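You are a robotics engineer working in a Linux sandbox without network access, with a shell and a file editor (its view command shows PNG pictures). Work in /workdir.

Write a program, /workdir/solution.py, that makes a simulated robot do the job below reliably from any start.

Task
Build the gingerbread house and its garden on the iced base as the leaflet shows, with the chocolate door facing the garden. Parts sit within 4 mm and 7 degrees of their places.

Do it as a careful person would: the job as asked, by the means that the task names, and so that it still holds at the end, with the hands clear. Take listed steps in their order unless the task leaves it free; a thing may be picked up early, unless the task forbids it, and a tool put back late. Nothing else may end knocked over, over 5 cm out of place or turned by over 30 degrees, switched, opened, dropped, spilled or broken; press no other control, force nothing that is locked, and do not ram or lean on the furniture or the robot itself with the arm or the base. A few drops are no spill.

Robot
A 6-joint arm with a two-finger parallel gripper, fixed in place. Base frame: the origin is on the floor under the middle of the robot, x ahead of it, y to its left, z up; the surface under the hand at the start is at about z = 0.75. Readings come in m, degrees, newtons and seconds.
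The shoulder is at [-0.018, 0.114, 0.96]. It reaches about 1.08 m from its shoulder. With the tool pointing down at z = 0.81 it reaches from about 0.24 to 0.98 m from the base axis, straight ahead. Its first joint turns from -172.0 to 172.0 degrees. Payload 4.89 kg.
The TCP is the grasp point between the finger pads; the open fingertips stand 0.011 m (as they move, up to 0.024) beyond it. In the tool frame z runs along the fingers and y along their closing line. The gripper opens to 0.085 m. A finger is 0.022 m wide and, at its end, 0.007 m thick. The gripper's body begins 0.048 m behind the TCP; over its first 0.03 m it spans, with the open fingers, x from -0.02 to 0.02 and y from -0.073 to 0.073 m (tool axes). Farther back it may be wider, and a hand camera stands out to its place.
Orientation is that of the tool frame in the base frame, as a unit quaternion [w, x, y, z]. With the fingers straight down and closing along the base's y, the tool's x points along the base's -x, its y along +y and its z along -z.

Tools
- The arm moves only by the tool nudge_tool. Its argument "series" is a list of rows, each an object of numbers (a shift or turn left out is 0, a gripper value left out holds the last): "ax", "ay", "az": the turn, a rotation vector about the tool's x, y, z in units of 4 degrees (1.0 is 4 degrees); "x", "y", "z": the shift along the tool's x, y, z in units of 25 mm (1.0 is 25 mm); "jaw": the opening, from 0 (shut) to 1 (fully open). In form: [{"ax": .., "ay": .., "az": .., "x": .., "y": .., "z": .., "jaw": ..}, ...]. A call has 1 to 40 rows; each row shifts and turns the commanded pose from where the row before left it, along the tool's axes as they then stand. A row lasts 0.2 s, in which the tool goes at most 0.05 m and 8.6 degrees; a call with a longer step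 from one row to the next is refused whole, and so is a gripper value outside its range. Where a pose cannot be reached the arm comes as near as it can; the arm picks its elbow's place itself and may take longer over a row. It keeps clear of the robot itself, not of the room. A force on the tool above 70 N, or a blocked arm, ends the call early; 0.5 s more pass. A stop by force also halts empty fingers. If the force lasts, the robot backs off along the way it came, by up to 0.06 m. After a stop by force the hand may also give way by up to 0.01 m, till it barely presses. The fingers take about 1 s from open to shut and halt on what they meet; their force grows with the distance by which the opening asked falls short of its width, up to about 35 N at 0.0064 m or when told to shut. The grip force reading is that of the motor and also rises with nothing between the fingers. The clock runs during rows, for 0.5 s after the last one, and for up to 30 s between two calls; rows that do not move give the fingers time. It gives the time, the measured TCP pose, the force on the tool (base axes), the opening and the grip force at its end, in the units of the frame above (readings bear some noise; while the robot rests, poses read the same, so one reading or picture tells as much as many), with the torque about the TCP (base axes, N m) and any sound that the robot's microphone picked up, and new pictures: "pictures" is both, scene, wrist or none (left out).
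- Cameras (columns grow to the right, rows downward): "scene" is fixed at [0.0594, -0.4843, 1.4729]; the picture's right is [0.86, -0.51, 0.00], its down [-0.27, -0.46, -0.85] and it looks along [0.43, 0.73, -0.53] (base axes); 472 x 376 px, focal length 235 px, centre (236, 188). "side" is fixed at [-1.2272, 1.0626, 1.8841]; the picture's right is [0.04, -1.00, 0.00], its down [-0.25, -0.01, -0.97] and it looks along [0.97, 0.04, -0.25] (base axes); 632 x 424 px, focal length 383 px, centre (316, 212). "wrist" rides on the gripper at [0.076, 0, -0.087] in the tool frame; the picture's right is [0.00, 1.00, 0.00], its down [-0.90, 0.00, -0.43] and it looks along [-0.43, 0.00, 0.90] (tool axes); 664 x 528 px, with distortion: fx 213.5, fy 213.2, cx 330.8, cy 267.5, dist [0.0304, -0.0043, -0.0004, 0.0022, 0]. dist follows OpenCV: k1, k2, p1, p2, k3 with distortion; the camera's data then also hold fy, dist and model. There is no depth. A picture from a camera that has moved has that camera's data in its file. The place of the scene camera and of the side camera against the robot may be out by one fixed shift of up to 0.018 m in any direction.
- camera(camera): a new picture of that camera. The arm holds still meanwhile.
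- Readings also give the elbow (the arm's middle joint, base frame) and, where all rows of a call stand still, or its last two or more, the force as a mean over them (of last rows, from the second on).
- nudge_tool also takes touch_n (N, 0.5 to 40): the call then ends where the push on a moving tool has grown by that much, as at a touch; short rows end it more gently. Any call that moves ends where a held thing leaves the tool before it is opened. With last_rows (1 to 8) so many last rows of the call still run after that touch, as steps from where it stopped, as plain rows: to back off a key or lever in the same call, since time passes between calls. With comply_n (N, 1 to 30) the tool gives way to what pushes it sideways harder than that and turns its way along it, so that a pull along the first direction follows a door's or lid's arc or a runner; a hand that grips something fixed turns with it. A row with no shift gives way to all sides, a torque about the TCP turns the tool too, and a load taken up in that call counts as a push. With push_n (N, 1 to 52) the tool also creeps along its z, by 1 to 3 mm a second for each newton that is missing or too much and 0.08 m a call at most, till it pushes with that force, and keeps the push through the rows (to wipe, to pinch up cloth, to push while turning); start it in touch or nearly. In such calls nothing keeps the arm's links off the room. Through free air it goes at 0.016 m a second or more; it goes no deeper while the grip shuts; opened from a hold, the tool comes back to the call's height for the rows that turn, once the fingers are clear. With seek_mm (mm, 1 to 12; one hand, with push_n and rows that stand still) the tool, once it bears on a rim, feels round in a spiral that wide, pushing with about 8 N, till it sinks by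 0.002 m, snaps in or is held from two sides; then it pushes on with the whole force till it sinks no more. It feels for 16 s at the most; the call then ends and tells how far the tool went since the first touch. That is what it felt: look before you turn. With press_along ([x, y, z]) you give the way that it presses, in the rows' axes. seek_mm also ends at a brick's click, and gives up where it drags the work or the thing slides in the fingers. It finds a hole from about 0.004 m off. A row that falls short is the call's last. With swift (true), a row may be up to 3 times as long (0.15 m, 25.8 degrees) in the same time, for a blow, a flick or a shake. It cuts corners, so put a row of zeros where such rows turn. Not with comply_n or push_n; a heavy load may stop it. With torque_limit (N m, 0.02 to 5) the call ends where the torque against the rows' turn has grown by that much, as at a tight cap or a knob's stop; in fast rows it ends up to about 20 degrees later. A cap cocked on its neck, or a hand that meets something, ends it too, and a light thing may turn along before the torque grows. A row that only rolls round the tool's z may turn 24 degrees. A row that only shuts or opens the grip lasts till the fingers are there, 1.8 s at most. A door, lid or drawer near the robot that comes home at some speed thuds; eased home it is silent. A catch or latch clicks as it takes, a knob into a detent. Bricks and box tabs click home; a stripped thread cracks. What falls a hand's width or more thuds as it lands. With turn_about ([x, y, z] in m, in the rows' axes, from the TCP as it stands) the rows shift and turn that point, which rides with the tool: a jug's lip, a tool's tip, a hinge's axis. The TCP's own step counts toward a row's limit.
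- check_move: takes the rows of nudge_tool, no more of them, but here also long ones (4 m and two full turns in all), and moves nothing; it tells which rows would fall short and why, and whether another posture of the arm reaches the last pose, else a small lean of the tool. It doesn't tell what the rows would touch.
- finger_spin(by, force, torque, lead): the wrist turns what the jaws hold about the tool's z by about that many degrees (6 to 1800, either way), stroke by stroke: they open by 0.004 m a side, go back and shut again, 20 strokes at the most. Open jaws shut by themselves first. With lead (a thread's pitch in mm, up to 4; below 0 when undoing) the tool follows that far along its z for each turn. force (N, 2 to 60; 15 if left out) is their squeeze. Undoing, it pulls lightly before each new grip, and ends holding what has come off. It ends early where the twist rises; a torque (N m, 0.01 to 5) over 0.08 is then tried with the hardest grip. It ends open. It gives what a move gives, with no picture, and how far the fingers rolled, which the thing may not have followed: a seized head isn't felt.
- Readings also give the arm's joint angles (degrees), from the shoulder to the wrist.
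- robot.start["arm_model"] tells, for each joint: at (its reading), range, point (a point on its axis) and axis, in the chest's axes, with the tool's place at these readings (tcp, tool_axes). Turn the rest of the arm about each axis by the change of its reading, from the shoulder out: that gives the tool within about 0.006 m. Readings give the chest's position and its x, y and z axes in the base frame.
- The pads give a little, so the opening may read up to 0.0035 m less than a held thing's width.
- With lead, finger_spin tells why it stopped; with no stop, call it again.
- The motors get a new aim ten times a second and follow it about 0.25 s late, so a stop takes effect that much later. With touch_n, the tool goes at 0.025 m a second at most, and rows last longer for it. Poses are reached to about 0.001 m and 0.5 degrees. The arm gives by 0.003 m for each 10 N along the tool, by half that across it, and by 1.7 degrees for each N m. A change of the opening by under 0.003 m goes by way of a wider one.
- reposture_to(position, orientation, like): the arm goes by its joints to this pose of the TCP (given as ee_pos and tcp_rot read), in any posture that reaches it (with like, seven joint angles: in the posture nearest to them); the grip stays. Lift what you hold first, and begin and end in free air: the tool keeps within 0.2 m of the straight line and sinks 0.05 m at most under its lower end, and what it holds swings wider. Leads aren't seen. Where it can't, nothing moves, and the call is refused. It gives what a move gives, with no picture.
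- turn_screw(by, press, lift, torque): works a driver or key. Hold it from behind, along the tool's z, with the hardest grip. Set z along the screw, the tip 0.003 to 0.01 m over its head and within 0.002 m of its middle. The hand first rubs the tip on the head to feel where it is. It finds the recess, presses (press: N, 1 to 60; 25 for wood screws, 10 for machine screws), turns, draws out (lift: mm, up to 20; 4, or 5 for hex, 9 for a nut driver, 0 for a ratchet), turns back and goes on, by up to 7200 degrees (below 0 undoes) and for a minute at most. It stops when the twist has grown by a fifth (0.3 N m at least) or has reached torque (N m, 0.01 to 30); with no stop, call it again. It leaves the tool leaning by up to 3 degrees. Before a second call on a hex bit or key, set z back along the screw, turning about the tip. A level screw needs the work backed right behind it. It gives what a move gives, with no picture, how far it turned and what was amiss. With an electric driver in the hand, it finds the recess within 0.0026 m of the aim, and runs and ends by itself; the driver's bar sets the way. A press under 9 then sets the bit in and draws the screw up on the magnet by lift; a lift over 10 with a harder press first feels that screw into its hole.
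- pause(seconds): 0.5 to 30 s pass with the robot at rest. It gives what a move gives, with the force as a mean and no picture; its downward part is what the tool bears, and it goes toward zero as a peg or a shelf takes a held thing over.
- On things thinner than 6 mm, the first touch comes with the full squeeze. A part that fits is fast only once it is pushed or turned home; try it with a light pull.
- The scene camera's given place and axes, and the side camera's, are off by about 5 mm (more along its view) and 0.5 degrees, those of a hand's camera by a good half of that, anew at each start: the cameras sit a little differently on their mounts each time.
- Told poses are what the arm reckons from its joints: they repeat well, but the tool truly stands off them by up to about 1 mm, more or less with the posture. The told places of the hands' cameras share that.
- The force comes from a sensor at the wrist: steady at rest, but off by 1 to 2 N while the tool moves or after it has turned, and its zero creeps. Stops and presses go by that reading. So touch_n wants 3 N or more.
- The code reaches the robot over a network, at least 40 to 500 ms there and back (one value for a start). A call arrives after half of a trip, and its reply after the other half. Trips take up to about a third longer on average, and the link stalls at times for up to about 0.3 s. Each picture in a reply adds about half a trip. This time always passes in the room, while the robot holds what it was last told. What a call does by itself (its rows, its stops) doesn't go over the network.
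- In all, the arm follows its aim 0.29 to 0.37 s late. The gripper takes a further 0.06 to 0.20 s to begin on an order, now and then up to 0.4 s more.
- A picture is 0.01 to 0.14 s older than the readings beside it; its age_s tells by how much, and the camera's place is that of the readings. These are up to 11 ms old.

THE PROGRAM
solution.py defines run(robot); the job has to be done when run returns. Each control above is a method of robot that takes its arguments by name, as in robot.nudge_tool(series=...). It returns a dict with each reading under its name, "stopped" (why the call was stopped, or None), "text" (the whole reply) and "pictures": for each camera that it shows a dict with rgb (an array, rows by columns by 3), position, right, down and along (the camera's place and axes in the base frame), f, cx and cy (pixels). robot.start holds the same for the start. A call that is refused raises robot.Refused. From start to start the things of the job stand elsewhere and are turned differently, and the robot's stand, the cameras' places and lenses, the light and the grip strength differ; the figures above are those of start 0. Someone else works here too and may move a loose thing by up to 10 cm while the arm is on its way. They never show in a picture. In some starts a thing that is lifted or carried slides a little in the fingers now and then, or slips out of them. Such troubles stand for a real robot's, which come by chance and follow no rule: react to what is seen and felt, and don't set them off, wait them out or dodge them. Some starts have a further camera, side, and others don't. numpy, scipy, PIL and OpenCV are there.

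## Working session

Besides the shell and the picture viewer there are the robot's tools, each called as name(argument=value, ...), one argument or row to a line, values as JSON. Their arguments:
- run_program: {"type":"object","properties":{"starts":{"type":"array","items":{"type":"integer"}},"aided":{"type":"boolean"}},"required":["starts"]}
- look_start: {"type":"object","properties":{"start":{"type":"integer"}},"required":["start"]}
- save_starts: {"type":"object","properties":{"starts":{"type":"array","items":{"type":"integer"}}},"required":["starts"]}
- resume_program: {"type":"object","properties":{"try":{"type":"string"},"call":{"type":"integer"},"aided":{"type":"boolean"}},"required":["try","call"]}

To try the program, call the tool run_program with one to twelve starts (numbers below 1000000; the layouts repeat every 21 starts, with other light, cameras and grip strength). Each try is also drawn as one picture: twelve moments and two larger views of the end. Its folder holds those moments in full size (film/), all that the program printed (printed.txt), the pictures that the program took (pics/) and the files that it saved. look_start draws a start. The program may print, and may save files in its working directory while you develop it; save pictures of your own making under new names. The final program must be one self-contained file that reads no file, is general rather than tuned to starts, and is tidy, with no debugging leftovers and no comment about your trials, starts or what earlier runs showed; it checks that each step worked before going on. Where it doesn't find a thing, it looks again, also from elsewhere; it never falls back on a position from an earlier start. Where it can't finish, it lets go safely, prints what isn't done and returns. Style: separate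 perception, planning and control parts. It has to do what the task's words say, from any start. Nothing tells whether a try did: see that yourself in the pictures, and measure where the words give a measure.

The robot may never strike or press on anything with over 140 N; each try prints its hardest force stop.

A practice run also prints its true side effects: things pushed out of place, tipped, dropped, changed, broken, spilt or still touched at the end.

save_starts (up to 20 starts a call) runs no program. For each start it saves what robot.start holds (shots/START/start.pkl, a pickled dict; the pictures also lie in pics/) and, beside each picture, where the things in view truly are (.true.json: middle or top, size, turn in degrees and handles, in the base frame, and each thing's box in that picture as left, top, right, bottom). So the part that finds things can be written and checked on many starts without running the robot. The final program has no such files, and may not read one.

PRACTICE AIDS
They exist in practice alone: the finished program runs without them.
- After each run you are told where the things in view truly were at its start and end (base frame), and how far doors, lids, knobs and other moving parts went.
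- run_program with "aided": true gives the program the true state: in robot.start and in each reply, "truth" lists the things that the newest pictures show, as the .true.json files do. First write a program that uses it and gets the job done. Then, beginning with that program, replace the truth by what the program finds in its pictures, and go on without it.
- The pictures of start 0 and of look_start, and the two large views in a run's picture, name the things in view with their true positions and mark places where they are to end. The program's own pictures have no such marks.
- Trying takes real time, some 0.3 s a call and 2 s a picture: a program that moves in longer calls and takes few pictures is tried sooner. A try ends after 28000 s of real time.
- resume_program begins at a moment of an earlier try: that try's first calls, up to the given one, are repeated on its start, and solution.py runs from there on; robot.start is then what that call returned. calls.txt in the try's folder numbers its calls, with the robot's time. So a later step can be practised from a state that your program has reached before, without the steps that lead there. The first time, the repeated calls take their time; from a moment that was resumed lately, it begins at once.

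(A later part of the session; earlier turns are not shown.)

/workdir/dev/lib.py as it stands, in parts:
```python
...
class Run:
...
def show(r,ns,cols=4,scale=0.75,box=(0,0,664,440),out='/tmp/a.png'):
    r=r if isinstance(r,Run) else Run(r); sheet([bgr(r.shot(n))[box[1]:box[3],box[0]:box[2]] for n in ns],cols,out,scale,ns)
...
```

```bash
cd /workdir; cat src/35_parts.py src/40_planning.py
```

```text
# ---------------------------------------------------------------------------------------- the parts

def likeness(colours, tint):
    """How well the colours match a tint, given as shares of red and green (0 to 1)."""
    shares = (colours[..., :2] + 1) / (colours.sum(-1, keepdims=True) + 3)
    grey = np.array([1 / 3, 1 / 3])
    way = np.subtract(tint, grey)
    depth = (shares - grey) @ way / (way @ way)
    aside = np.abs(cross2(shares - grey, way)) / (way @ way) / np.maximum(depth, 0.5)
    return np.clip((depth - 0.5) / 0.25, 0, 1) * np.clip((0.3 - aside) / 0.12, 0, 1)


def traces(shot, shape, pose, others, grazing=0.2):
    """The contour samples of a shape that show in the shot, in the shape's frame."""
    contours = shape.contours(apply(inv(pose), shot.eye), grazing)
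    seen = shot.sees(apply(pose, contours[0] + 0.3 * MM * contours[2]), [(shape, pose), *others])
    return [column[seen] for column in contours]


def flanks(shot, samples, poses, reach):
    """For each pose, the colours just inside and just outside the contour samples."""
    points, along, out, _ = samples
    turns = poses[:, :3, :3].transpose(0, 2, 1)
    placed = points @ turns + poses[:, None, :3, 3]
    pixels, normals = shot.normals(placed, along @ turns)
    outward = shot.project(placed + out @ turns * 0.1 * MM) - pixels
    normals *= np.sign((outward * normals).sum(-1, keepdims=True)) * reach
    return shot.sample(pixels - normals), shot.sample(pixels + normals)


def contrast(a, b):
    return np.tanh(np.abs(a - b).sum(-1) / (0.15 * (a + b).sum(-1) + 15))


def refine(shots, shape, place, start, slack, others):
    """Fits the numbers v of the pose place(v) to nearby edges; also gives the share of the rim that they bear out."""
    def misfit(v):
        pose = place(v)
        return np.concatenate([((shot.project(apply(pose, points)) - found) * normals).sum(1)
                               for shot, points, found, normals, _ in matches])

    v = start
    for reach in (3, 2, 1.5):
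        pose, matches, expected = place(v), [], 0
        for shot in shots:
            points, along, _, rim = traces(shot, shape, pose, others)
            if len(points) < 4:
                continue
            pixels, normals = shot.normals(apply(pose, points), along @ pose[:3, :3].T)
            found, strength = shot.find_edges(pixels, normals, reach)
            good = strength > 2.5
            matches.append((shot, points[good], found[good], normals[good], rim[good]))
            expected += rim.sum()
        if expected < 4:
            return v, 0.0
        v = solve(misfit, v, slack, reach / 4)
    return v, ((np.abs(misfit(v)) < 0.8) & np.concatenate([match[4] for match in matches])).sum() / expected


def tinted(shot, kind, pose, others):
    """The share of the part's visible rim that has the kind's tint."""
    samples = traces(shot, kind.shape, pose, others)
    if samples[3].sum() < 4:
        return 0.0
    return likeness(flanks(shot, samples, pose[None], 2.5)[0][0, samples[3]], kind.tint).mean()


def fit(shots, kind, guess, slack, others=(), pivot=None):
    """The pose of a part near a guess and how well the shots bear it out (0 to 1).

    `slack` is how far the pose may be off, as six numbers in the axes of `pivot` (the part's own if left out)."""
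    pivot = guess if pivot is None else pivot
    slack, rest = np.array(slack, float), inv(pivot) @ guess
    place = lambda v: pivot @ step(v) @ rest
    random = np.random.default_rng(0)
    elite = np.zeros((1, 6))
    for scatter, reach in ((1.0, 3.0), (0.4, 2.0), (0.15, 1.5), (0.06, 1.0)):
        tries = np.vstack([elite, random.choice(elite, 1200) + random.normal(0, scatter, (1200, 6)) * slack])
        poses = np.tile(np.eye(4), (len(tries), 1, 1))
        poses[:, :3, :3] = Rotation.from_rotvec(tries[:, 3:], degrees=True).as_matrix()
        poses[:, :3, 3] = tries[:, :3] * MM
        merit = -0.5 * ((tries / slack) ** 2).sum(1)
        for shot in shots:
            samples = traces(shot, kind.shape, place(elite[0]), others)
            if len(samples[0]):
                inner, outer = flanks(shot, samples, pivot @ poses @ rest, reach)
                colouring = likeness(inner, kind.tint) - 0.5 * likeness(outer, kind.tint)
                merit += (contrast(inner, outer) + 0.5 * samples[3] * colouring).sum(1)
        elite = tries[np.argsort(-merit)[:30]]
    v, support = refine(shots, kind.shape, place, elite[0], slack, others)
    return place(v), support * min(1.0, tinted(shots[-1], kind, place(v), others) / 0.3)


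def find_balls(shot):
    """Rough middles of the cake pops' balls in the shot, from their sizes in it."""
    pink = (likeness(cv2.GaussianBlur(shot.rgb, (0, 0), 1), POP.tint) > 0.4).astype(np.uint8)
    pink = cv2.morphologyEx(pink, cv2.MORPH_OPEN, np.ones((5, 5), np.uint8))
    middles = []
    for blob in cv2.findContours(pink, cv2.RETR_EXTERNAL, cv2.CHAIN_APPROX_NONE)[0]:
        rays = shot.rays(blob[:, 0])
        facing = swing([0, 0, 1], rays.mean(0))
        flat = (apply(inv(facing), rays)[:, :2] * 1000).astype(np.float32)
        middle, radius = cv2.minEnclosingCircle(flat)
        if cv2.contourArea(flat) > 0.45 * np.pi * radius ** 2:
            ray = apply(facing, unit(np.array([*middle, 1000])))
            middles.append(shot.eye + ray * BALL_RADIUS / (radius / 1000 + 0.3 / shot.focal[0]))
    return middles


def aim_stick(shots, middle, allowed):
    """The pose of a pop with its ball at `middle`, with the allowed stick direction that the shots show best."""
    directions = unit(Ball(2).skin(0.045 * MM))
    directions = directions[allowed(directions)]
    lengths = np.r_[np.linspace(16, 48, 14), 53, 55, 57] * MM
    axis = middle + directions[:, None] * lengths[:, None]
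    merit = np.zeros(len(directions))
    for shot in shots:
        across = unit(np.cross(directions[:, None], axis - shot.eye)) * 4.5 * MM
        pixels = shot.project(axis)
        hidden = shot.sample(pixels, shot.mask([(BALL.shape, shift(*middle))], 0), cv2.INTER_NEAREST)
        core, left, right = (shot.sample(shot.project(axis + side * across)) for side in (0, -1, 1))
        white = np.clip(1.5 - np.abs(core / (core.mean(-1, keepdims=True) + 1) - [1.02, 1, 0.97]).sum(-1) * 6, 0, 1)
        ridge = np.minimum(contrast(core, left), contrast(core, right)) * white * (hidden == 0)
        merit += ridge @ np.where(lengths < STICK, 1, -1)
    return shift(*middle) @ swing([0, 0, -1], directions[merit.argmax()])


BALL = replace(POP, shape=Shape(POP.shape.solids[0]))


def locate_pop(shots, middle, others):
    """The pose of a resting pop whose ball is near `middle`, and how well the shots bear it out."""
    sight = shift(*middle) @ swing([0, 0, 1], unit(middle - shots[0].eye))
    middle = fit(shots, BALL, shift(*middle), (3, 3, 10, 0.01, 0.01, 0.01), others, sight)[0][:3, 3]
    if not TABLE < middle[2] < 55 * MM:
        return None, 0.0
    if middle[2] > 22 * MM:
        allowed = lambda ways: ways[:, 2] < -0.96
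    else:
        allowed = lambda ways: (middle[2] + STICK * ways[:, 2] > TABLE) & (ways[:, 2] < 0.35)
    return fit(shots, POP, aim_stick(shots, middle, allowed), (1, 1, 1, 3, 3, 0.01), others)


def door_strength(shot, pose, others):
    """How much less red than its surroundings a gable's -y face is where a door would be (0 to 1)."""
    def redness(xs):
        points = apply(pose, grid(xs, [-6], np.arange(12, 31, 3)) * MM)
        points = points[shot.sees(points, others)]
        if len(points) < 9:
            return np.nan
        colours = shot.sample(shot.project(points))
        return np.median((colours[:, 0] - colours[:, 2]) / (colours.sum(1) + 10))

    flanking = redness([-32, -29, -26, -23, 23, 26, 29, 32])
    return np.nan_to_num(1 - redness(np.arange(-8, 9, 2)) / flanking) if flanking > 0.15 else 0.0


def trace_held(shot, kind, held):
    """The held part's edges as they show now.  Of a plate, which is seen edge-on, only those across it count."""
    pose = shot.tool @ held
    points, along, out, rim = traces(shot, kind.shape, pose, [(FIXTURES, np.eye(4))], 0.04)
    placed = apply(pose, points)
    found, strength = shot.find_edges(*shot.normals(placed, along @ pose[:3, :3].T), 2.5)
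    keep = (strength > 1.5) & ((np.abs(along[:, 1]) > 0.9) | (kind not in PLATES))
    points = shot.eye + shot.rays(found) * np.linalg.norm(placed - shot.eye, axis=1, keepdims=True)
    return Tracing([column[keep] for column in (apply(inv(pose), points), along, out, rim)])


def follow_held(shot, kind, tracing, held, others):
    """The pose of the held part in the tool frame, and how well the shot bears it out (0 to 1)."""
    seen = replace(kind, shape=tracing)
    pads = shot.tool @ shift(z=12 * MM)
    kept, slid = (fit([shot], seen, shot.tool @ held, scale * np.array(kind.slide), others, pads) for scale in (0.05, 1))
    note("   follow", six(inv(pads) @ kept[0] @ inv(held) @ shift(z=12*MM)), round(kept[1], 2), six(inv(pads) @ slid[0] @ inv(held) @ shift(z=12*MM)), round(slid[1], 2))
    return (inv(shot.tool) @ slid[0], slid[1]) if slid[1] > kept[1] + 0.12 else (held, kept[1])


# ======================================================================================== planning

class Trouble(Exception):
    """A step did not work."""


class Kinematics:
    """The arm's joints, from the model in the first reading.  Poses are in the robot's frame."""

    def __init__(self, start):
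        model = start["arm_model"]
        real = np.any(model["axis"], axis=1)
        self.points = np.add(model["point"], start["chest position"])[real]
        self.axes, self.rest, self.limits = (np.array(model[key])[real] for key in ("axis", "at", "range"))
        self.tool = reading_pose(start)

    def forward(self, angles):
        """The tool's pose, and each joint's point and axis."""
        T, joints = np.eye(4), []
        for point, axis, change in zip(self.points, self.axes, angles - self.rest):
            joints.append((apply(T, point), T[:3, :3] @ axis))
            T = T @ shift(*point) @ turn(*axis * change) @ shift(*-point)
        return T @ self.tool, *np.swapaxes(joints, 0, 1)

    def inverse(self, pose, reserve=0.0):
        """The joint angles for a pose, or None if they do not keep `reserve` away from their limits."""
        angles = self.rest.copy()
        for _ in range(40):
            tool, points, axes = self.forward(angles)
            error = np.r_[pose[:3, 3] - tool[:3, 3], np.radians(rotvec(pose @ inv(tool)))]
            if np.linalg.norm(error) < 1e-6:
                angles[-1] = wrap(angles[-1])
                return angles if (np.abs(angles - self.limits.mean(1)) < np.ptp(self.limits, 1) / 2 - reserve).all() else None
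            jacobian = np.c_[np.cross(axes, tool[:3, 3] - points), axes].T
            change = np.degrees(np.linalg.lstsq(jacobian, error, rcond=1e-3)[0])
            angles += change / max(1.0, np.abs(change).max() / 25)
            angles[2] = max(angles[2], 1.0)      # the elbow stays bent the same way
        return None

    def glide(self, start, end, stride, swivel):
        """Poses on the way to `end`: the TCP goes straight, and the tool turns as the joints would turn it."""
        a, b = self.inverse(start, -5), self.inverse(end, -5)
        if a is None or b is None:
            raise Trouble("the arm does not reach there")
        turned = lambda count: [self.forward(angles)[0] for angles in np.linspace(a, b, count + 1)]
        rate = 8 * max(apart(p, q)[1] for p, q in pairwise(turned(8)))
        poses = turned(int(max(apart(start, end)[0] / stride, rate / swivel)) + 1)
        for pose, point in zip(poses, np.linspace(start[:3, 3], end[:3, 3], len(poses))):
            pose[:3, 3] = point
        return poses[1:-1] + [end]


def raised(pose, height):
    return shift(z=max(0.0, height - pose[2, 3])) @ pose


def heading_of(tool):
    return bearing(-(inv(swing([0, 0, -1], tool[:3, 2])) @ tool)[:3, 0])


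def grasps(kind, pose):
    """Tool poses that grip a part, each with a cost."""
    reach = fingertip(kind.width * MM)
    if kind is POP:
        stick = -pose[:3, 2]
        lying = stick[2] > -0.9
        ways = grid(np.arange(0, 360, 15) + bearing(stick), (0, -36, -44, -52)) if lying else grid(range(0, 360, 30), [0])
        for heading, lean in ways:
            tool = hand(*pose[:3, 3], heading, lean) @ shift(3 * MM * bool(lean), 0, -kind.tips * MM - reach)
            across, along = np.abs(stick @ tool[:3, 1]), angle_between(stick, tool[:3, 2])
            if across < 0.55 and (along < 48 or not lean):
                yield tool, 4 * across + abs(along - 38) / 10 * lying + abs(wrap(heading - 90)) / 180
        return
    for along, heading in grid((0, -15, 15, -30, 30) if kind is CANDY else [0], (0, 180) if kind in PLATES else (90, 270)):
        tool = pose @ hand(0, along * MM, kind.tips * MM + reach, heading)
        yield tool, abs(along) / 8 + abs(wrap(heading_of(tool) - 80)) / 90


class Planner:
    """Chooses grasps, seats and routes that keep the hand clear of the things, given as (shape, pose)."""

    MARGINS = 12, 7, 4, 2            # in millimetres, which are also the cells of the reliefs
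    CORNER, SIZE = np.array([-700, -600]), np.array([1400, 1200])

    def __init__(self, kinematics, kit, things):
        self.kinematics, self.kit = kinematics, kit
        floor, heights = (np.full(self.SIZE, level, np.float32) for level in (TABLE, -1.0))
        x, y = self.cells(BOARD_OUTLINE.vertices)
        floor[x.min() - 2:x.max() + 2, y.min() - 2:y.max() + 2] = BOARD
        for shape, pose in [*things, (OUT_OF_BOUNDS, np.eye(4))]:
            points = apply(pose, shape.skin)
            np.maximum.at(heights, self.cells(points), points[:, 2])
        disc = lambda radius: cv2.getStructuringElement(cv2.MORPH_ELLIPSE, (2 * radius + 1,) * 2)
        self.reliefs = {margin: np.maximum(floor + 1.2 * MM, cv2.dilate(heights, disc(margin)) + margin * MM / 2)
                        for margin in self.MARGINS}

    def cells(self, points):
        return tuple(np.clip(np.round(points[:, :2] / MM).astype(int) - self.CORNER, 0, self.SIZE - 1).T)

    def body(self, tool, opening, reserve=0.0):
        """Points on the hand and the wrist; None if the pose is out of reach."""
        angles = self.kinematics.inverse(self.kit @ tool, reserve)
        if angles is None:
            return None
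        joints = [*apply(inv(self.kit), self.kinematics.forward(angles)[1][3:5]), apply(tool, [0, 0, -WRIST_LENGTH])]
        return np.vstack([apply(tool, gripper(opening).skin), apply(tool, CAMERA_BODY.skin),
                          *(joint + WRIST_JOINT for joint in joints)])

    def overlap(self, points, margin):
        """How far the points would have to rise to be clear by the margin."""
        return (self.reliefs[margin][self.cells(points)] - points[:, 2]).max()

    def clearance(self, points):
        return next((margin for margin in self.MARGINS if self.overlap(points, margin) <= 0), 0)

    def room(self, tool, opening):
        """The margin in millimetres that the hand has there and on its way up; -1 if that is out of reach."""
        points = self.body(tool, opening, 7)
        if points is None or self.kinematics.inverse(self.kit @ shift(z=0.06) @ tool, 4) is None:
            return -1
        return self.clearance(points)

    def viewpoint(self, view):
        """The view, drawn toward the middle of the arm's range till the arm can take it."""
        outward = unit((self.kit @ view)[:3, 3] * [1, 1, 0])
        inward = self.kit[:3, :3].T @ outward * np.sign(0.6 - (self.kit @ view)[:3, 3] @ outward)
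        views = (shift(*inward * 0.02 * k) @ view for k in range(12))
        return next((view for view in views if self.room(view, 0.04) >= 7), view)

    def route(self, start, end, opening, load):
        """Waypoints that lead over everything, no higher than needed; `load` are held points in the tool frame."""
        height = -np.inf
        for tool in [self.kit @ start, *self.kinematics.glide(self.kit @ start, self.kit @ end, 15 * MM, 7)]:
            tool = inv(self.kit) @ tool
            points = self.body(tool, opening, -10)
            if points is None:
                raise Trouble("the way is out of reach")
            height = max(height, tool[2, 3] + self.overlap(np.vstack([points, apply(tool, load)]), 12) + 6 * MM)
        if height > 0.4:
            raise Trouble("the way is blocked")
        return [raised(start, height)] * int(height > start[2, 3]) + [raised(end, height)] * int(height > end[2, 3]) + [end]

    def grasp(self, kind, pose):
        """The best grasp of a part and the opening to come with; None if there is no room."""
        choices = []
        for tool, cost in grasps(kind, pose):
            for play in (12, 7):
                opening = (kind.width + play) * MM
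                room = self.room(tool, opening)
                if room > 0:
                    ready = kind is not POP or stands_up(inv(tool) @ pose)
                    choices.append((cost - min(room, 7) - play / 2 - 20 * ready, tool, opening))
        return min(choices, key=lambda choice: choice[0])[1:] if choices else None

    def seat(self, kind, seats, held):
        """The seat that leaves the hand most room and lets the camera see the base."""
        def merit(seat):
            tool = seat @ inv(held)
            room = self.room(tool, kind.release)
            view = np.cos(np.radians(heading_of(tool) - bearing([0, 0.06, 0] - seat[:3, 3])))
            return -np.inf if room < 0 else room + 3 * view

        best = max(seats, key=merit)
        if merit(best) == -np.inf:
            raise Trouble("its place is out of reach")
        return best

    def resting_place(self, pose, held):
        """Where to lay a pop down so that it can be taken again for standing it up."""
        for x, y, way in grid((-0.2, -0.28, 0.17), (-0.11, -0.06), (90, 45, 135, 0, 180)):
            place = shift(x, y, BOARD + BALL_RADIUS) @ turn(z=way - bearing(-pose[:3, 2])) @ shift(*-pose[:3, 3]) @ pose
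            place = place @ swing([0, 0, -1], place[:3, :3].T @ apply(turn(z=way) @ turn(y=10), [1, 0, 0]))
            if (self.clearance(apply(shift(z=3 * MM) @ place, POP.shape.skin)) >= 12
                    and self.room(shift(z=2 * MM) @ place @ inv(held), POP.release) >= 7):
                grasp = self.grasp(POP, place)
                if grasp and stands_up(inv(grasp[0]) @ place):
                    return place
        raise Trouble("there is no room to turn it")


def stands_up(held):
    """Whether a pop, held like this, can be stood up with the hand clear of the base."""
    return angle_between(-held[:3, 2], [0, 0, 1]) < 52
```

```bash
cd /workdir; cat src/50_control.py src/60_job.py src/90_debug.py dev/lib.py dev/sum.sh dev/build.sh
```

```text
# ========================================================================================= control

FULL_OPENING = 0.085


class Arm:
    """Moves the tool through poses in the kit frame and keeps the newest readings."""

    def __init__(self, robot):
        self.robot, self.reply, self.rig = robot, robot.start, Rig()
        self.kinematics = Kinematics(robot.start)
        self.commanded = reading_pose(robot.start)
        self.lost = False                # whether a held thing was reported to have left the fingers

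    @property
    def pose(self):
        return inv(self.rig.kit) @ reading_pose(self.reply)

    @property
    def opening(self):
        return self.reply["width"]

    def shot(self):
        if "wrist" not in (self.reply.get("pictures") or {}):
            self.reply = {**self.reply, **self.robot.camera(camera="wrist")}
        return Shot(self.reply, self.rig)

    def nudge(self, rows, **options):
        self.reply = self.robot.nudge_tool(series=rows, **options)
        self.lost |= "left the tool" in (self.reply["stopped"] or "")
        if self.reply["stopped"]:
            self.commanded = reading_pose(self.reply)
        return not self.reply["stopped"]

    def move(self, *poses, stride=0.04, swivel=7.0, opening=None, look=False, **options):
        """Goes through the poses, at most `stride` and `swivel` to a row; tells whether nothing stopped it."""
        path = [self.commanded]
        for pose in poses:
            path += self.kinematics.glide(path[-1], self.rig.kit @ pose, stride, swivel)
        steps = [inv(a) @ b for a, b in pairwise(path + path[-1:] * 2)]
        rows = [dict(zip(("x", "y", "z", "ax", "ay", "az"), map(float, np.r_[d[:3, 3] / 0.025, rotvec(d) / 4])))
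                for d in steps]
        if opening is not None:
            rows[0]["jaw"] = float(opening / FULL_OPENING)
        for first in range(0, len(rows), 40):
            if look and first + 40 >= len(rows):
                options["pictures"] = "wrist"
            if not self.nudge(rows[first:first + 40], **options):
                return False
        reached = reading_pose(self.reply)
        if apart(path[0], path[-1])[0] > 10 * MM:
            path[-1] = path[-1] @ turn(*rotvec(inv(path[-1]) @ reached) / 3)
        self.commanded = shift(*reached[:3, 3] - path[-1][:3, 3]) @ path[-1]
        return apart(path[-1], reached)[0] < 6 * MM

    def align(self, pose, points, way):
        """Comes to the pose along `way` again and again, till the points (tool frame) stand a hair from their aims.

        The arm moves in steps of about a millimetre, so each coming ends a little differently."""
        aim = pose
        for count in range(14):
            self.move(shift(*-2 * MM * way) @ aim, aim)
            errors = apply(self.pose, points) - apply(pose, points)
            if np.linalg.norm(np.cross(errors, way), axis=1).max() < (0.33 + 0.025 * count) * MM:
                break
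            aim = shift(*self.pose[:3, 3] - pose[:3, 3] - errors.mean(0)) @ pose
        note("   align", count, errors.mean(0) * 1000, np.linalg.norm(np.cross(errors, way), axis=1).max() * 1000)

    def advance(self, offset, **options):
        """Shifts the tool from where it is."""
        return self.move(shift(*offset) @ inv(self.rig.kit) @ self.commanded, **options)

    def grip(self, opening):
        self.nudge([{"jaw": float(opening / FULL_OPENING)}])


# ============================================================================================= job

HOVER = shift(z=45 * MM)
NUDGES = [(0, 0), (0.6, 0), (-0.6, 0), (0, 0.5), (0, -0.5), (1.2, 0), (-1.2, 0)]


class Job:
    def __init__(self, robot):
        self.arm, self.parts = Arm(robot), leaflet()
        self.carried, self.held = None, None     # the part in the hand, and its pose in the tool frame

    def things(self, *but):
        return [(FIXTURES, np.eye(4))] + [(part.kind.shape, part.pose) for part in self.parts
                                          if part.pose is not None and part not in (self.carried, *but)]

    def planner(self, *but):
        return Planner(self.arm.kinematics, self.arm.rig.kit, self.things(*but))

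    def travel(self, goal, opening=None, look=True):
        """Goes over everything to the goal and takes a picture there."""
        load = apply(self.held, self.carried.kind.shape.skin) if self.carried else np.zeros((0, 3))
        width = round(max(self.arm.opening, opening or 0), 3)
        route = self.planner().route(self.arm.pose, goal, width, load)
        if not self.arm.move(*route, stride=0.03 if self.carried else 0.04, opening=opening, look=look):
            raise Trouble("the arm was stopped on its way")
        return self.arm.shot() if look else None

    def look(self, view):
        return self.travel(self.planner().viewpoint(view), 0.04)

    # ------------------------------------------------------------------------------------- survey

    def find_base(self):
        """Finds the iced base and calibrates the camera on it."""
        arm = self.arm
        sweep = [hand(*apply(turn(z=way), [reach, 0, BASE_HEIGHT + 0.3]), way, 15)
                 for reach in (0.48, 0.38) for way in (25, -15, 60)]
        for view in [None, *sweep]:
            if view is not None:
                arm.move(inv(arm.rig.kit) @ view, look=True)
            base, score = spot_base(arm.shot())
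            note("spot", score)
            if score < 0.65:
                continue
            arm.rig.kit = arm.rig.kit @ base
            arm.move(raised(hand(0, 0.02, 0, 90, -15), arm.pose[2, 3]), hand(0, 0.02, 0.2, 90, -15), look=True)
            base, score = spot_base(arm.shot())
            note("spot", score)
            if score < 0.75:
                continue
            arm.rig.kit = arm.rig.kit @ base
            shots = []
            for close in (hand(0.05, -0.01, 0.11, 0, -10), hand(0, 0.04, 0.08, 90, -20), hand(0, -0.02, 0.12, 90, 20),
                          hand(-0.05, -0.01, 0.11, 180, -10)):
                arm.move(close, look=True)
                shots.append(arm.shot())
            rig, share = calibrate(shots, arm.rig)
            note("calibrate", six(rig.kit), six(inv(CAMERA_MOUNT) @ rig.mount), rig.gain, share)
            if share > 0.7:
                arm.rig = rig
                return
            arm.move(hand(0, 0, 0.3, 90))
        raise Trouble("the iced base was not found")

    def find_pops(self):
        """Looks over the board for the pops whose places are unknown."""
        pops = [part for part in self.parts if part.kind is POP]
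        for x, y in ((0.2, -0.11), (0.17, 0.08), (0.02, -0.15), (-0.22, -0.11), (-0.22, 0.08), (0.32, -0.13)):
            missing = [part for part in pops if part.pose is None]
            if not missing:
                return
            shot = self.look(hand(x, y, 0.14, 90))
            for middle in find_balls(shot):
                known = [part.pose[:3, 3] for part in pops if part.pose is not None]
                if missing and -0.05 < middle[2] < 0.07 and all(np.linalg.norm(middle - p) > 0.03 for p in known):
                    pose, support = self.view_pop(middle, [shot], missing[0])
                    if support > 0.5:
                        missing.pop(0).pose = pose

    def view_pop(self, middle, shots, part):
        """Looks at a ball closely from two sides."""
        x, y = np.clip(middle[:2], [-0.4, -0.26], [0.3, 0.08])
        shots = shots + [self.look(hand(x + side * 0.045, y + 0.04, 0.09, 90, -10)) for side in (-1, 1)]
        pose, support = locate_pop(shots, middle, self.things(part))
        note("pop", middle * 1000, None if pose is None else (pose[:3, 3] * 1000, -pose[:3, 2]), support)
        return pose, support

    def find_door(self):
        """Tells the door gable from the plain one, so that it goes to the garden's side with its door outward."""
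        gables = [part for part in self.parts if part.kind is GABLE]
        for back in (0.0, 0.03):
            for gable, half in [(gable, half) for half in (180, 0) for gable in gables]:
                pose = gable.pose @ turn(z=half)
                front = min((0, 180), key=lambda way: abs(wrap(bearing(pose[:3, 0]) + way - 90)))
                view = pose @ shift(y=-0.07) @ turn(z=front) @ hand(-0.035 - back, 0, 0.135, 0, 35)
                strength = door_strength(self.look(view), pose, self.things(gable))
                note("door", strength)
                if strength > 0.5:
                    gable.pose = pose
                    if gable is not gables[0]:
                        gables[0].pose, gables[1].pose = gables[1].pose, gables[0].pose
                    gables[0].seats = gables[0].seats[:1]
                    return
        raise Trouble("the door was not found")

    # ------------------------------------------------------------------------------------ one part

    def approach(self, part):
        """Hovers over the part till it is seen right under the hand; gives the grasp."""
        kind = part.kind
        for _ in range(4):
            plan = self.planner(part).grasp(kind, part.pose)
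            if plan is None:
                raise Trouble("there is no room to grip it")
            grasp, opening = plan
            shot = self.travel(HOVER @ grasp, opening)
            if kind is POP:
                pose, support = fit([shot], POP, part.pose, (1.5, 1.5, 0.4, 2, 2, 0.01), self.things(part))
            else:
                pose, support = fit([shot], kind, part.pose, kind.stray, self.things(part))
            note("fit", kind.name, six(pose), six(inv(part.pose) @ pose), support, "opening", opening)
            if support < 0.55:
                raise Trouble("it is not there")
            distance, angle = apart(pose, part.pose)
            grasp, part.pose = pose @ inv(part.pose) @ grasp, pose
            if distance < 4 * MM and angle < 6:
                return grasp
        raise Trouble("it does not keep still")

    def pick(self, part):
        arm, kind = self.arm, part.kind
        grasp = self.approach(part)
        arm.move(shift(z=38 * MM) @ grasp)
        if not arm.move(grasp, stride=0.005, touch_n=4) and apart(arm.pose, grasp)[0] > 3 * MM:
            arm.move(HOVER @ grasp, stride=0.015)
            raise Trouble("the fingers met something")
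        arm.grip(kind.squeeze * MM)
        arm.lost = False
        self.carried, self.held = part, inv(grasp) @ part.pose
        self.held[::2, 3] -= (inv(grasp) @ arm.pose)[::2, 3]
        self.tracing = kind.shape if kind is POP else trace_held(arm.shot(), kind, self.held)
        arm.move(shift(z=15 * MM) @ grasp, stride=0.005, look=True)
        self.feel(arm.shot())

    def feel(self, shot):
        """Follows the held part in the fingers; tells how far it has slid."""
        kind, before = self.carried.kind, self.held
        if kind is POP:
            pose, support = fit([shot], POP, shot.tool @ self.held, POP.slide, self.things(), shot.tool @ shift(z=17 * MM))
            self.held = inv(shot.tool) @ pose
            note("   pop", self.held[:3, 3] * 1000, apply(self.held, [0, 0, -STICK]) * 1000, support)
        else:
            self.held, support = follow_held(shot, kind, self.tracing, self.held, self.things())
        return apart(before, self.held)

    def place(self, part):
        arm, kind = self.arm, part.kind
        seat = self.planner().seat(kind, part.seats, self.held)
        way = -seat[:3, 2]
        above = seat @ shift(z=(kind.lead_in + 5) * MM)
        self.travel(shift(z=15 * MM) @ above @ inv(self.held), look=False)
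        for x, y in NUDGES:
            arm.move(above @ inv(self.held), stride=0.01, look=True)
            shot = arm.shot()
            base, count = register(shot, things=[*self.things()[1:], (kind.shape, shot.tool @ self.held)])
            self.feel(shot)
            note("   register", six(base), count)
            aim = base @ seat @ shift(x * MM, y * MM, (kind.lead_in + 2.5) * MM)
            arm.align(aim @ inv(self.held), apply(self.held, kind.foot), way)
            arm.advance(way * (kind.lead_in + 2.5) * MM, stride=0.0015 if kind.lead_in < 20 else 0.003, touch_n=5, look=True)
            shot = arm.shot()
            self.feel(shot)
            error = inv(base @ seat) @ shot.tool @ self.held
            note("   seated", six(error))
            if error[2, 3] < 2.5 * MM:
                break
        else:
            raise Trouble("it does not go into its place")
        part.pose = seat
        self.let_go()
        shot = arm.shot()
        pose, support = fit([shot], kind, seat, (2, 2, 2, 2, 2, 2), self.things(part))
        note("   inspect", six(inv(seat) @ pose), support)
        part.seated = True

    def let_go(self):
        kind, self.carried = self.carried.kind, None
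        self.arm.grip(kind.release)
        self.arm.move(self.arm.pose @ shift(z=-0.045), stride=0.012, look=True)

    def turn_pop(self, part):
        place = self.planner().resting_place(self.arm.pose @ self.held, self.held)
        self.travel(shift(z=0.02) @ place @ inv(self.held))
        self.arm.move(shift(z=0.5 * MM) @ place @ inv(self.held), stride=0.003, touch_n=4)
        part.pose = place
        self.let_go()
        part.pose, _ = self.view_pop(place[:3, 3], [], part)

    def build(self):
        self.find_base()
        self.find_pops()
        for index, part in enumerate(self.parts):
            note("=====", part.kind.name)
            if index == 2:
                self.find_door()
            self.pick(part)
            if part.kind is POP and not stands_up(self.held):
                self.turn_pop(part)
                self.pick(part)
            self.place(part)
        self.look(hand(0, -0.1, 0.17, 90, 10))


def run(robot):
    job = Job(robot)
    try:
        job.build()
    except Trouble as trouble:
        note("TROUBLE", trouble)
        print("Not done:", trouble)


# ---- debug wrapper
import pickle as _pk, time as _tm, traceback as _tb, sys as _sys
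np.set_printoptions(precision=2, suppress=True, floatmode='fixed', sign=' ', linewidth=200)
_LOG = open("log.txt", "w")
def note(*a):
    print(*[round(float(x), 3) if isinstance(x, float) else x for x in a], file=_LOG, flush=True)
def six(T): return np.r_[T[:3, 3] * 1000, rotvec(T)]
class _Spy:
    def __init__(s, robot):
        s._r = robot; s.start = robot.start; s.Refused = robot.Refused; s.calls = []; s.n = 0; s.job = None
    def __getattr__(s, name):
        f = getattr(s._r, name)
        def g(**k):
            o = f(**k); s.n += 1
            if 'ee_pos' not in o: o = {**s.job.arm.reply, **o}
            d = {a: b for a, b in o.items() if a != 'pictures'}
            d['pictures'] = {c: {a: b for a, b in p.items() if a != 'rgb'} for c, p in (o.get('pictures') or {}).items()}
            for c, p in d['pictures'].items(): p['sum'] = int(np.asarray(o['pictures'][c]['rgb'], np.int64).sum())
            d['call'] = name; d['args'] = k; d['n'] = s.n
            j = s.job; rig = j.arm.rig
            d['kit'] = rig.kit; d['mount'] = rig.mount; d['gain'] = rig.gain
            d['parts'] = [p.pose for p in j.parts]; d['held'] = j.held; d['carried'] = j.parts.index(j.carried) if j.carried else None
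            T = inv(rig.kit) @ reading_pose(o); where = f"{T[:3,3]*1000} h{heading_of(T):.0f} l{angle_between(T[:3,2],[0,0,-1]):.0f}"
            s.calls.append(d)
            extra = [l[:110] for l in o['text'].split('\n') if l.split(':')[0] not in ('time','ee_pos','tcp_rot','wrist_force','wrist_torque','width','gripper_force','joint angles','elbow','chest position','chest axes','pictures','mean force') and not l.startswith(('joints allow','truth'))]
            if name != 'check_move':
                note(f"  #{s.n} t{o.get('time')} {name[:1]}{len(k.get('series',[])) or ''} {where} F{o.get('wrist_force')} w{o.get('width')} g{o.get('gripper_force')}", 'PIC' if d['pictures'] else '', *[f'{a}={b}' for a, b in k.items() if a not in ('series','pictures','camera')], *extra)
            return o
        return g
_run = run
_init = Job.__init__
def _init2(self, robot):
    robot.job = self; _init(self, robot)
Job.__init__ = _init2
def run(robot):
    spy = _Spy(robot); t = _tm.time()
    try: _run(spy)
    except Exception:
        note(_tb.format_exc()); raise
    finally:
        _pk.dump(spy.calls, open('calls.pkl', 'wb')); note('real time', _tm.time() - t, 'cpu', _tm.process_time(), _sys.version)
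import glob,pickle,json,os,sys,time
for _f in sorted(glob.glob('/workdir/src/[0-9]*.py')):
    if not _f.endswith('debug.py'): exec(compile(open(_f).read(),_f,'exec'))
np.set_printoptions(precision=2,suppress=True,floatmode='fixed',sign=' ',linewidth=180)
def six(T): return np.r_[T[:3,3]*1000,rotvec(T)]
def note(*a): print(*a)
def rundir(k,s='*'): return k if isinstance(k,str) else sorted(glob.glob('/workdir/runs/%03d_start%s'%(k,s)))[0]
class Run:
    def __init__(s,k,start='*'):
        s.dir=rundir(k,start); s.calls={c['n']:c for c in pickle.load(open(s.dir+'/calls.pkl','rb'))}
        s.files=sorted(glob.glob(s.dir+'/pics/*_wrist.png')); s.pics=[n for n,c in s.calls.items() if 'wrist' in c['pictures']]
        s.map=dict(zip(s.pics[::-1],s.files[::-1]))
        s.rig=Rig(s.last['kit'],s.last['mount'],s.last.get('gain',np.ones(3)*1.1))
    def reply(s,n):
        c=dict(s.calls[n]); rgb=cv2.imread(s.map[n])[:,:,::-1]
        assert int(rgb.astype(np.int64).sum())==c['pictures']['wrist']['sum']
        c['pictures']={'wrist':dict(c['pictures']['wrist'],rgb=rgb)}; return c
    @property
    def last(s): return s.calls[max(s.calls)]
    @property
    def kit(s): return s.rig.kit
    def shot(s,n): return Shot(s.reply(n),s.rig)
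def bgr(shot,gain=1.25): return np.ascontiguousarray(np.clip(shot.rgb[:,:,::-1]*gain,0,255).astype(np.uint8))
def sheet(ims,cols=3,out='/tmp/a.png',scale=1,labels=None):
    ims=[cv2.resize(i,None,fx=scale,fy=scale,interpolation=cv2.INTER_CUBIC if scale>=1 else cv2.INTER_AREA) for i in ims]
    h=max(i.shape[0] for i in ims); w=max(i.shape[1] for i in ims); W=np.zeros((-(-len(ims)//cols)*h,cols*w,3),np.uint8)
    for k,i in enumerate(ims):
        if labels: cv2.putText(i,str(labels[k]),(4,16),0,0.55,(0,255,255),2)
        W[k//cols*h:k//cols*h+i.shape[0],k%cols*w:k%cols*w+i.shape[1]]=i
    cv2.imwrite(out,W)
def show(r,ns,cols=4,scale=0.75,box=(0,0,664,440),out='/tmp/a.png'):
    r=r if isinstance(r,Run) else Run(r); sheet([bgr(r.shot(n))[box[1]:box[3],box[0]:box[2]] for n in ns],cols,out,scale,ns)
def overlay(shot,things,box=None,scale=3,others=(),gain=1.4):
    box=box or (0,0,664,528); im=cv2.resize(bgr(shot,gain)[box[1]:box[3],box[0]:box[2]],None,fx=scale,fy=scale,interpolation=cv2.INTER_CUBIC)
    for shape,at in things:
        P,_,N,rim=shape.contours(apply(inv(at),shot.eye)); seen=shot.sees(apply(at,P+N*0.0003),list(things)+list(others))
        if seen.any():
            for u,k in zip((shot.project(apply(at,P[seen]))-box[:2]+0.5)*scale-0.5,rim[seen]): cv2.circle(im,tuple(np.round(u).astype(int)),1,(255,255,0) if k else (0,255,255),-1)
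    return im
def rect(shot,at,xr,zr,res=0.00017,gain=1.6,y=0):
    import cam0
    class C:
        pic={'rgb':np.clip(shot.rgb,0,255).astype(np.uint8)}; proj=staticmethod(shot.project)
    return cam0.ortho(C,apply(at,[0,y,0]),at[:3,0],at[:3,2],xr,zr,res,gain)
def start_shot(k):
    d=pickle.load(open(f'/workdir/shots/{k}/start.pkl','rb')); return Shot(d,Rig())
def truth(r,n):
    out=[]
    for t in r.calls[n].get('truth',[]):
        out.append((t['name'],np.round(apply(inv(r.kit),t['centre'])*1000,1),round(wrap(t['yaw']+45)),t['tilt']))
    return out
#!/bin/bash
# summary of logs: sum.sh RUN [START]
for d in /workdir/runs/$(printf %03d $1)_start${2:-*}; do echo "## $d"; grep -v '^  #' $d/log.txt | cut -c1-${W:-150}; done
#!/bin/bash
cd /workdir/src
if [ "$1" = final ]; then cat [1-8]*.py | grep -v '^ *note(' > ../solution.py; else cat [1-9]*.py > ../solution.py; fi
python3 -m py_compile ../solution.py
```

```bash
cd /workdir; grep -n '=====' runs/015_start0/log.txt; awk '/===== tree/{f=1} f' runs/015_start0/log.txt | cut -c1-220 | head -150
```

```text
16:===== wall
45:===== wall
67:===== gable
103:===== gable
132:===== roof panel
158:===== roof panel
207:===== candy stick
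228:===== tree
249:===== tree
271:===== cake pop
===== tree
  #149 t381.7 n9 [ 180.08   54.93  103.60] h90 l0 F[-0.1, 0.0, -0.1] w0.0195 g0.0 PIC
fit tree [179.97  55.26 -18.09   0.10   0.00  89.70] [ 0.26  0.03 -0.09  0.07 -0.06 -0.30] 0.784 opening 0.02
  #150 t383.9 n3 [ 180.72   55.00   96.60] h90 l0 F[0.0, 0.1, -0.2] w0.0195 g0.0 
  #151 t386.8 n10 [ 180.23   54.79   58.30] h90 l0 F[0.3, 0.0, 0.1] w0.0195 g0.1  touch_n=4
  #152 t389.4 n1 [ 180.23   54.79   58.30] h90 l0 F[0.2, 0.1, -0.1] w0.0147 g34.9  heard: crash
  #153 t389.4 c [ 180.23   54.79   58.30] h90 l0 F[0.2, 0.1, -0.1] w0.0147 g34.9 PIC taken
  #154 t392.1 n6 [ 179.59   55.43   72.80] h90 l0 F[-0.1, 0.1, -0.8] w0.0147 g34.7 PIC
   follow [-0.02  0.00 -0.01  0.00 -0.02  0.00] 0.54 [ 0.13 -0.00  0.13  0.00 -1.10 -0.00] 0.77
  #155 t398.7 n24 [-86.38 -50.00  97.30] h0 l1 F[0.8, 0.6, -1.3] w0.0147 g34.8 
  #156 t400.4 n4 [-85.25 -49.58  81.00] h0 l1 F[0.4, 0.5, -1.2] w0.0147 g34.4 PIC
   follow [-0.02  0.00 -0.01 -0.00 -0.02  0.00] 0.23 [-5.62  0.00 -2.28  0.00  0.48 -0.00] 0.62
   register [ 0.25 -0.03  0.23  0.03 -0.03  0.03] 200
  #157 t402.7 n4 [-91.48 -50.43  77.00] h0 l1 F[1.2, 0.7, -1.2] w0.0147 g34.9 
   align 0 [-0.04 -0.21  0.02] 0.231
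  #158 t406.1 n12 [-92.11 -50.22  63.10] h0 l1 F[-0.6, 0.0, -0.2] w0.0147 g35.4 PIC touch_n=5
   follow [-0.02 -0.00 -0.01  0.00  0.00 -0.00] 0.23 [ 4.62 -0.00  0.70 -0.00  8.14 -0.00] 0.62
   seated [-14.16  -0.04  -0.22   0.05   8.18   0.11]
  #159 t408.3 n1 [-92.04 -50.15  63.20] h0 l1 F[-0.6, 0.0, 0.1] w0.016 g0.1 
  #160 t410.5 n6 [-91.33 -50.71 108.20] h0 l1 F[-0.2, -0.2, -0.7] w0.016 g0.1 PIC
   inspect [ 1.04 -0.19  0.14 -0.38  1.42  0.13] 0.0
===== tree
  #161 t416.5 n19 [ 225.27   53.78  104.00] h90 l0 F[-1.3, -0.7, 1.4] w0.0199 g0.0 PIC
fit tree [224.97  54.92 -18.13   0.07  -0.06  89.84] [-0.08  0.03 -0.13  0.01 -0.08 -0.16] 0.795 opening 0.02
  #162 t418.6 n3 [ 225.20   54.84   96.80] h90 l0 F[-1.2, -0.4, 1.2] w0.0199 g0.1 
  #163 t421.6 n10 [ 224.77   55.54   57.80] h90 l0 F[-0.2, 0.3, 0.0] w0.0199 g0.1  touch_n=4
  #164 t423.2 n1 [ 224.77   55.54   57.70] h90 l0 F[-0.1, 0.4, 0.0] w0.008 g5.0 
  #165 t423.2 c [ 224.77   55.54   57.70] h90 l0 F[-0.1, 0.4, 0.0] w0.008 g5.0 PIC taken
  #166 t425.8 n6 [ 224.91   54.70   73.30] h90 l0 F[-0.1, 0.0, -0.9] w0.008 g5.1 PIC
   follow [ 0.01 -0.00 -0.00  0.00  0.02 -0.00] 0.69 [-0.15  0.00  0.22  0.00  0.25  0.00] 0.69
  #167 t431.4 n19 [ 84.95 -49.61  95.50] h180 l0 F[-0.8, -0.4, 0.9] w0.008 g5.0 
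  #168 t433.2 n4 [ 84.95 -49.89  81.50] h180 l0 F[-0.7, -0.1, 0.6] w0.008 g5.2 PIC
   follow [-0.01  0.00  0.00  0.00 -0.02  0.00] 0.69 [ 0.37 -0.00 -0.52 -0.00 -0.43  0.00] 0.69
   register [-0.37  0.02  0.11  0.06 -0.06 -0.01] 169
  #169 t435.6 n4 [ 85.23 -50.46  78.30] h-180 l0 F[-0.9, 0.0, 0.6] w0.008 g4.6 
  #170 t437.4 n4 [ 85.02 -49.82  78.30] h-180 l0 F[-0.9, -0.2, 0.7] w0.008 g5.2 
   align 1 [ 0.13  0.18 -0.18] 0.246
  #171 t440.8 n12 [ 85.30 -49.40  65.00] h-180 l0 F[0.4, -0.1, 0.0] w0.008 g4.8 PIC touch_n=5
   follow [-0.01  0.00  0.00 -0.00 -0.02  0.00] 0.69 [ 0.52 -0.00 -0.69 -0.00 -0.58  0.00] 0.75
   seated [-0.51 -0.57  1.02  0.07  0.02  0.10]
  #172 t442.6 n1 [ 85.30 -49.40  65.00] h-180 l0 F[0.2, 0.1, 0.0] w0.0155 g0.0 
  #173 t444.8 n6 [ 85.02 -49.96 109.30] h-180 l0 F[0.2, -0.2, -0.5] w0.0155 g0.0 PIC
   inspect [ 1.20 -0.54 -0.55  0.00 -0.76 -0.33] 0.877
===== cake pop
  #174 t451.4 n23 [163.98 -25.48  57.90] h52 l0 F[1.6, 0.7, -1.5] w0.0357 g0.2 PIC
fit cake pop [165.44 -26.41  -5.02  61.68 -46.95   0.11] [ 1.47 -1.08  0.02  0.75  0.90  0.00] 0.975 opening 0.036
  #175 t453.6 n3 [165.18 -26.12  50.70] h53 l0 F[1.4, 0.6, -1.1] w0.0357 g0.1 
  #176 t456.6 n10 [166.03 -25.83  12.20] h53 l0 F[-0.2, 0.0, -0.2] w0.0357 g0.1  touch_n=4
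  #177 t458.1 n1 [166.03 -25.83  12.20] h53 l0 F[-0.2, 0.1, -0.5] w0.0229 g0.7 
  #178 t460.3 n6 [165.53 -27.18  28.20] h53 l0 F[0.0, 0.1, -1.0] w0.0229 g0.8 PIC
   pop [-0.10 -0.13 18.21] [-49.10  -0.00  28.16] 0.954
  #179 t467.6 n25 [-200.31 -111.50   30.90] h90 l1 F[-0.4, 0.1, 0.1] w0.0229 g0.7 PIC
  #180 t470.6 n9 [-200.59 -109.94   13.30] h90 l1 F[-0.1, -0.3, -0.2] w0.0229 g0.7  touch_n=4
  #181 t472.0 n1 [-200.38 -110.01   12.40] h90 l1 F[-0.2, -0.2, -0.1] w0.0319 g0.0 
  #182 t474.1 n6 [-199.88 -111.07   56.80] h90 l1 F[0.0, -0.2, -0.6] w0.0319 g0.0 PIC
  #183 t476.5 n4 [-245.39  -70.75   89.90] h90 l10 F[0.0, -0.6, -0.2] w0.0399 g0.2 PIC
  #184 t478.9 n5 [-154.74  -69.66   89.90] h90 l10 F[-0.5, -0.2, -0.2] w0.0399 g0.1 PIC
pop [-200.00 -110.00   -6.00] (array([-200.69, -110.36,   -5.70]), array([-0.01,  0.98, -0.20])) 0.933
  #185 t487.0 n27 [-206.09 -120.56   52.90] h-119 l52 F[-0.8, -0.2, 4.1] w0.0359 g0.0 PIC
fit cake pop [-200.87 -110.59   -5.70   77.52    0.90   -0.26] [-0.18 -0.04  0.22 -0.93 -0.32 -0.00] 0.951 opening 0.036
  #186 t489.1 n3 [-206.87 -120.77   45.60] h-119 l51 F[-0.9, -0.1, 4.4] w0.0359 g0.0 
  #187 t490.2 n10 [-206.87 -120.77   45.60] h-119 l51 F[-0.1, -0.2, 0.2] w0.0359 g0.0  touch_n=4 out of reach, approached as far as the arm can: row 1 (row 1: the arm would meet the robot's body; short by 0.
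  #188 t491.8 n3 [-207.01 -121.62   52.20] h-119 l51 F[-0.1, -0.4, -0.7] w0.0359 g0.0 
TROUBLE the fingers met something
real time 650.165 cpu 54.998 3.13.15 (main, Aug  5 2026, 12:25:43) [GCC 15.3.0]
```

```bash
cd /workdir; grep -n 'crash' runs/*/log.txt | cut -c1-250; grep -n -i 'crash' runs/*/printed.txt | cut -c1-250; cat > /tmp/t.py <<'E'
from lib import *
r=Run(15,0)
show(r,[149,153,154,156,158,160,161,165],cols=4,scale=1.2,box=(170,100,490,440))
print(r.calls[152]['text'][:1500])
print(r.calls[187]['text'][:1500])
E
cd dev && python3 - < /tmp/t.py
```

```text
runs/007_start0/log.txt:107:  #82 t235.9 nudge1 [ 179.74   55.30   58.19] h90 F[-0.2, -0.1, 0.1] w0.0088 g34.9 PIC mean force: [-0.08, -0.25, 0.01] heard: crash
runs/007_start0/log.txt:120:  #92 t262.7 nudge1 [ 224.14   54.95   58.09] h90 F[0.0, 0.1, 0.4] w0.0111 g34.7 PIC mean force: [-0.07, 0.29, 0.26] heard: crash
runs/007_start0/log.txt:133:  #102 t289.4 nudge1 [ 274.06   54.75   31.19] h90 F[-0.2, 0.0, 0.3] w0.0147 g34.7 PIC mean force: [-0.03, -0.08, 0.24] heard: crash
runs/007_start0/log.txt:146:  #112 t317.0 nudge1 [ 319.39   54.47   31.59] h90 F[0.1, 0.0, -0.2] w0.008 g34.9 PIC mean force: [0.17, 0.12, -0.26] heard: crash
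runs/008_start0/log.txt:19:  #16 t40.4 nudge1 [ 179.45   55.00   58.57] h90 F[-0.7, -0.4, 0.6] w0.0105 g20.4  mean force: [-0.58, -0.55, 0.74] heard: crash
runs/008_start0/log.txt:27:  #24 t55.2 nudge1 [ 274.20   55.42   31.57] h90 F[-0.3, -0.4, 1.1] w0.0111 g21.5  mean force: [-0.45, -0.47, 1.01] heard: crash
runs/015_start0/log.txt:233:  #152 t389.4 n1 [ 180.23   54.79   58.30] h90 l0 F[0.2, 0.1, -0.1] w0.0147 g34.9  heard: crash
time: 389.4
ee_pos: [0.7353, 0.1336, 0.8339]
tcp_rot: [0.003, -0.38, 0.925, 0.002]
wrist_force: [0.2, 0.1, -0.1]
mean force: [0.16, 0.06, -0.11]
wrist_torque: [-0.01, 0.06, 0.01]
width: 0.0147
gripper_force: 34.9
joint angles: [-0.1, 36.6, 0.0, 88.5, 125.3, 89.7, -44.8]
elbow: [0.3132, 0.006, 1.3009]
joints allow a turn about the tool's z of: [220.0, -130.0]
chest position: [0.0, -0.0, 0.96]
chest axes: [[1.0, 0.0, 0.0], [0.0, 1.0, 0.0], [0.0, 0.0, 1.0]]
heard: crash
time: 490.2
ee_pos: [0.3376, 0.2836, 0.8212]
tcp_rot: [-0.056, 0.893, 0.126, 0.429]
wrist_force: [-0.1, -0.2, 0.2]
wrist_torque: [0.02, 0.0, 0.02]
width: 0.0359
gripper_force: 0.0
joint angles: [35.6, 45.8, 0.0, 157.7, 253.0, 105.6, -167.7]
elbow: [0.3038, 0.183, 1.2558]
out of reach, approached as far as the arm can: row 1 (row 1: the arm would meet the robot's body; short by 0.005 m and 0.0 degrees)
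joints allow a turn about the tool's z of: [340.0, 0.0]
chest position: [0.0, -0.0, 0.96]
chest axes: [[1.0, 0.0, 0.0], [0.0, 1.0, 0.0], [0.0, 0.0, 1.0]]
```

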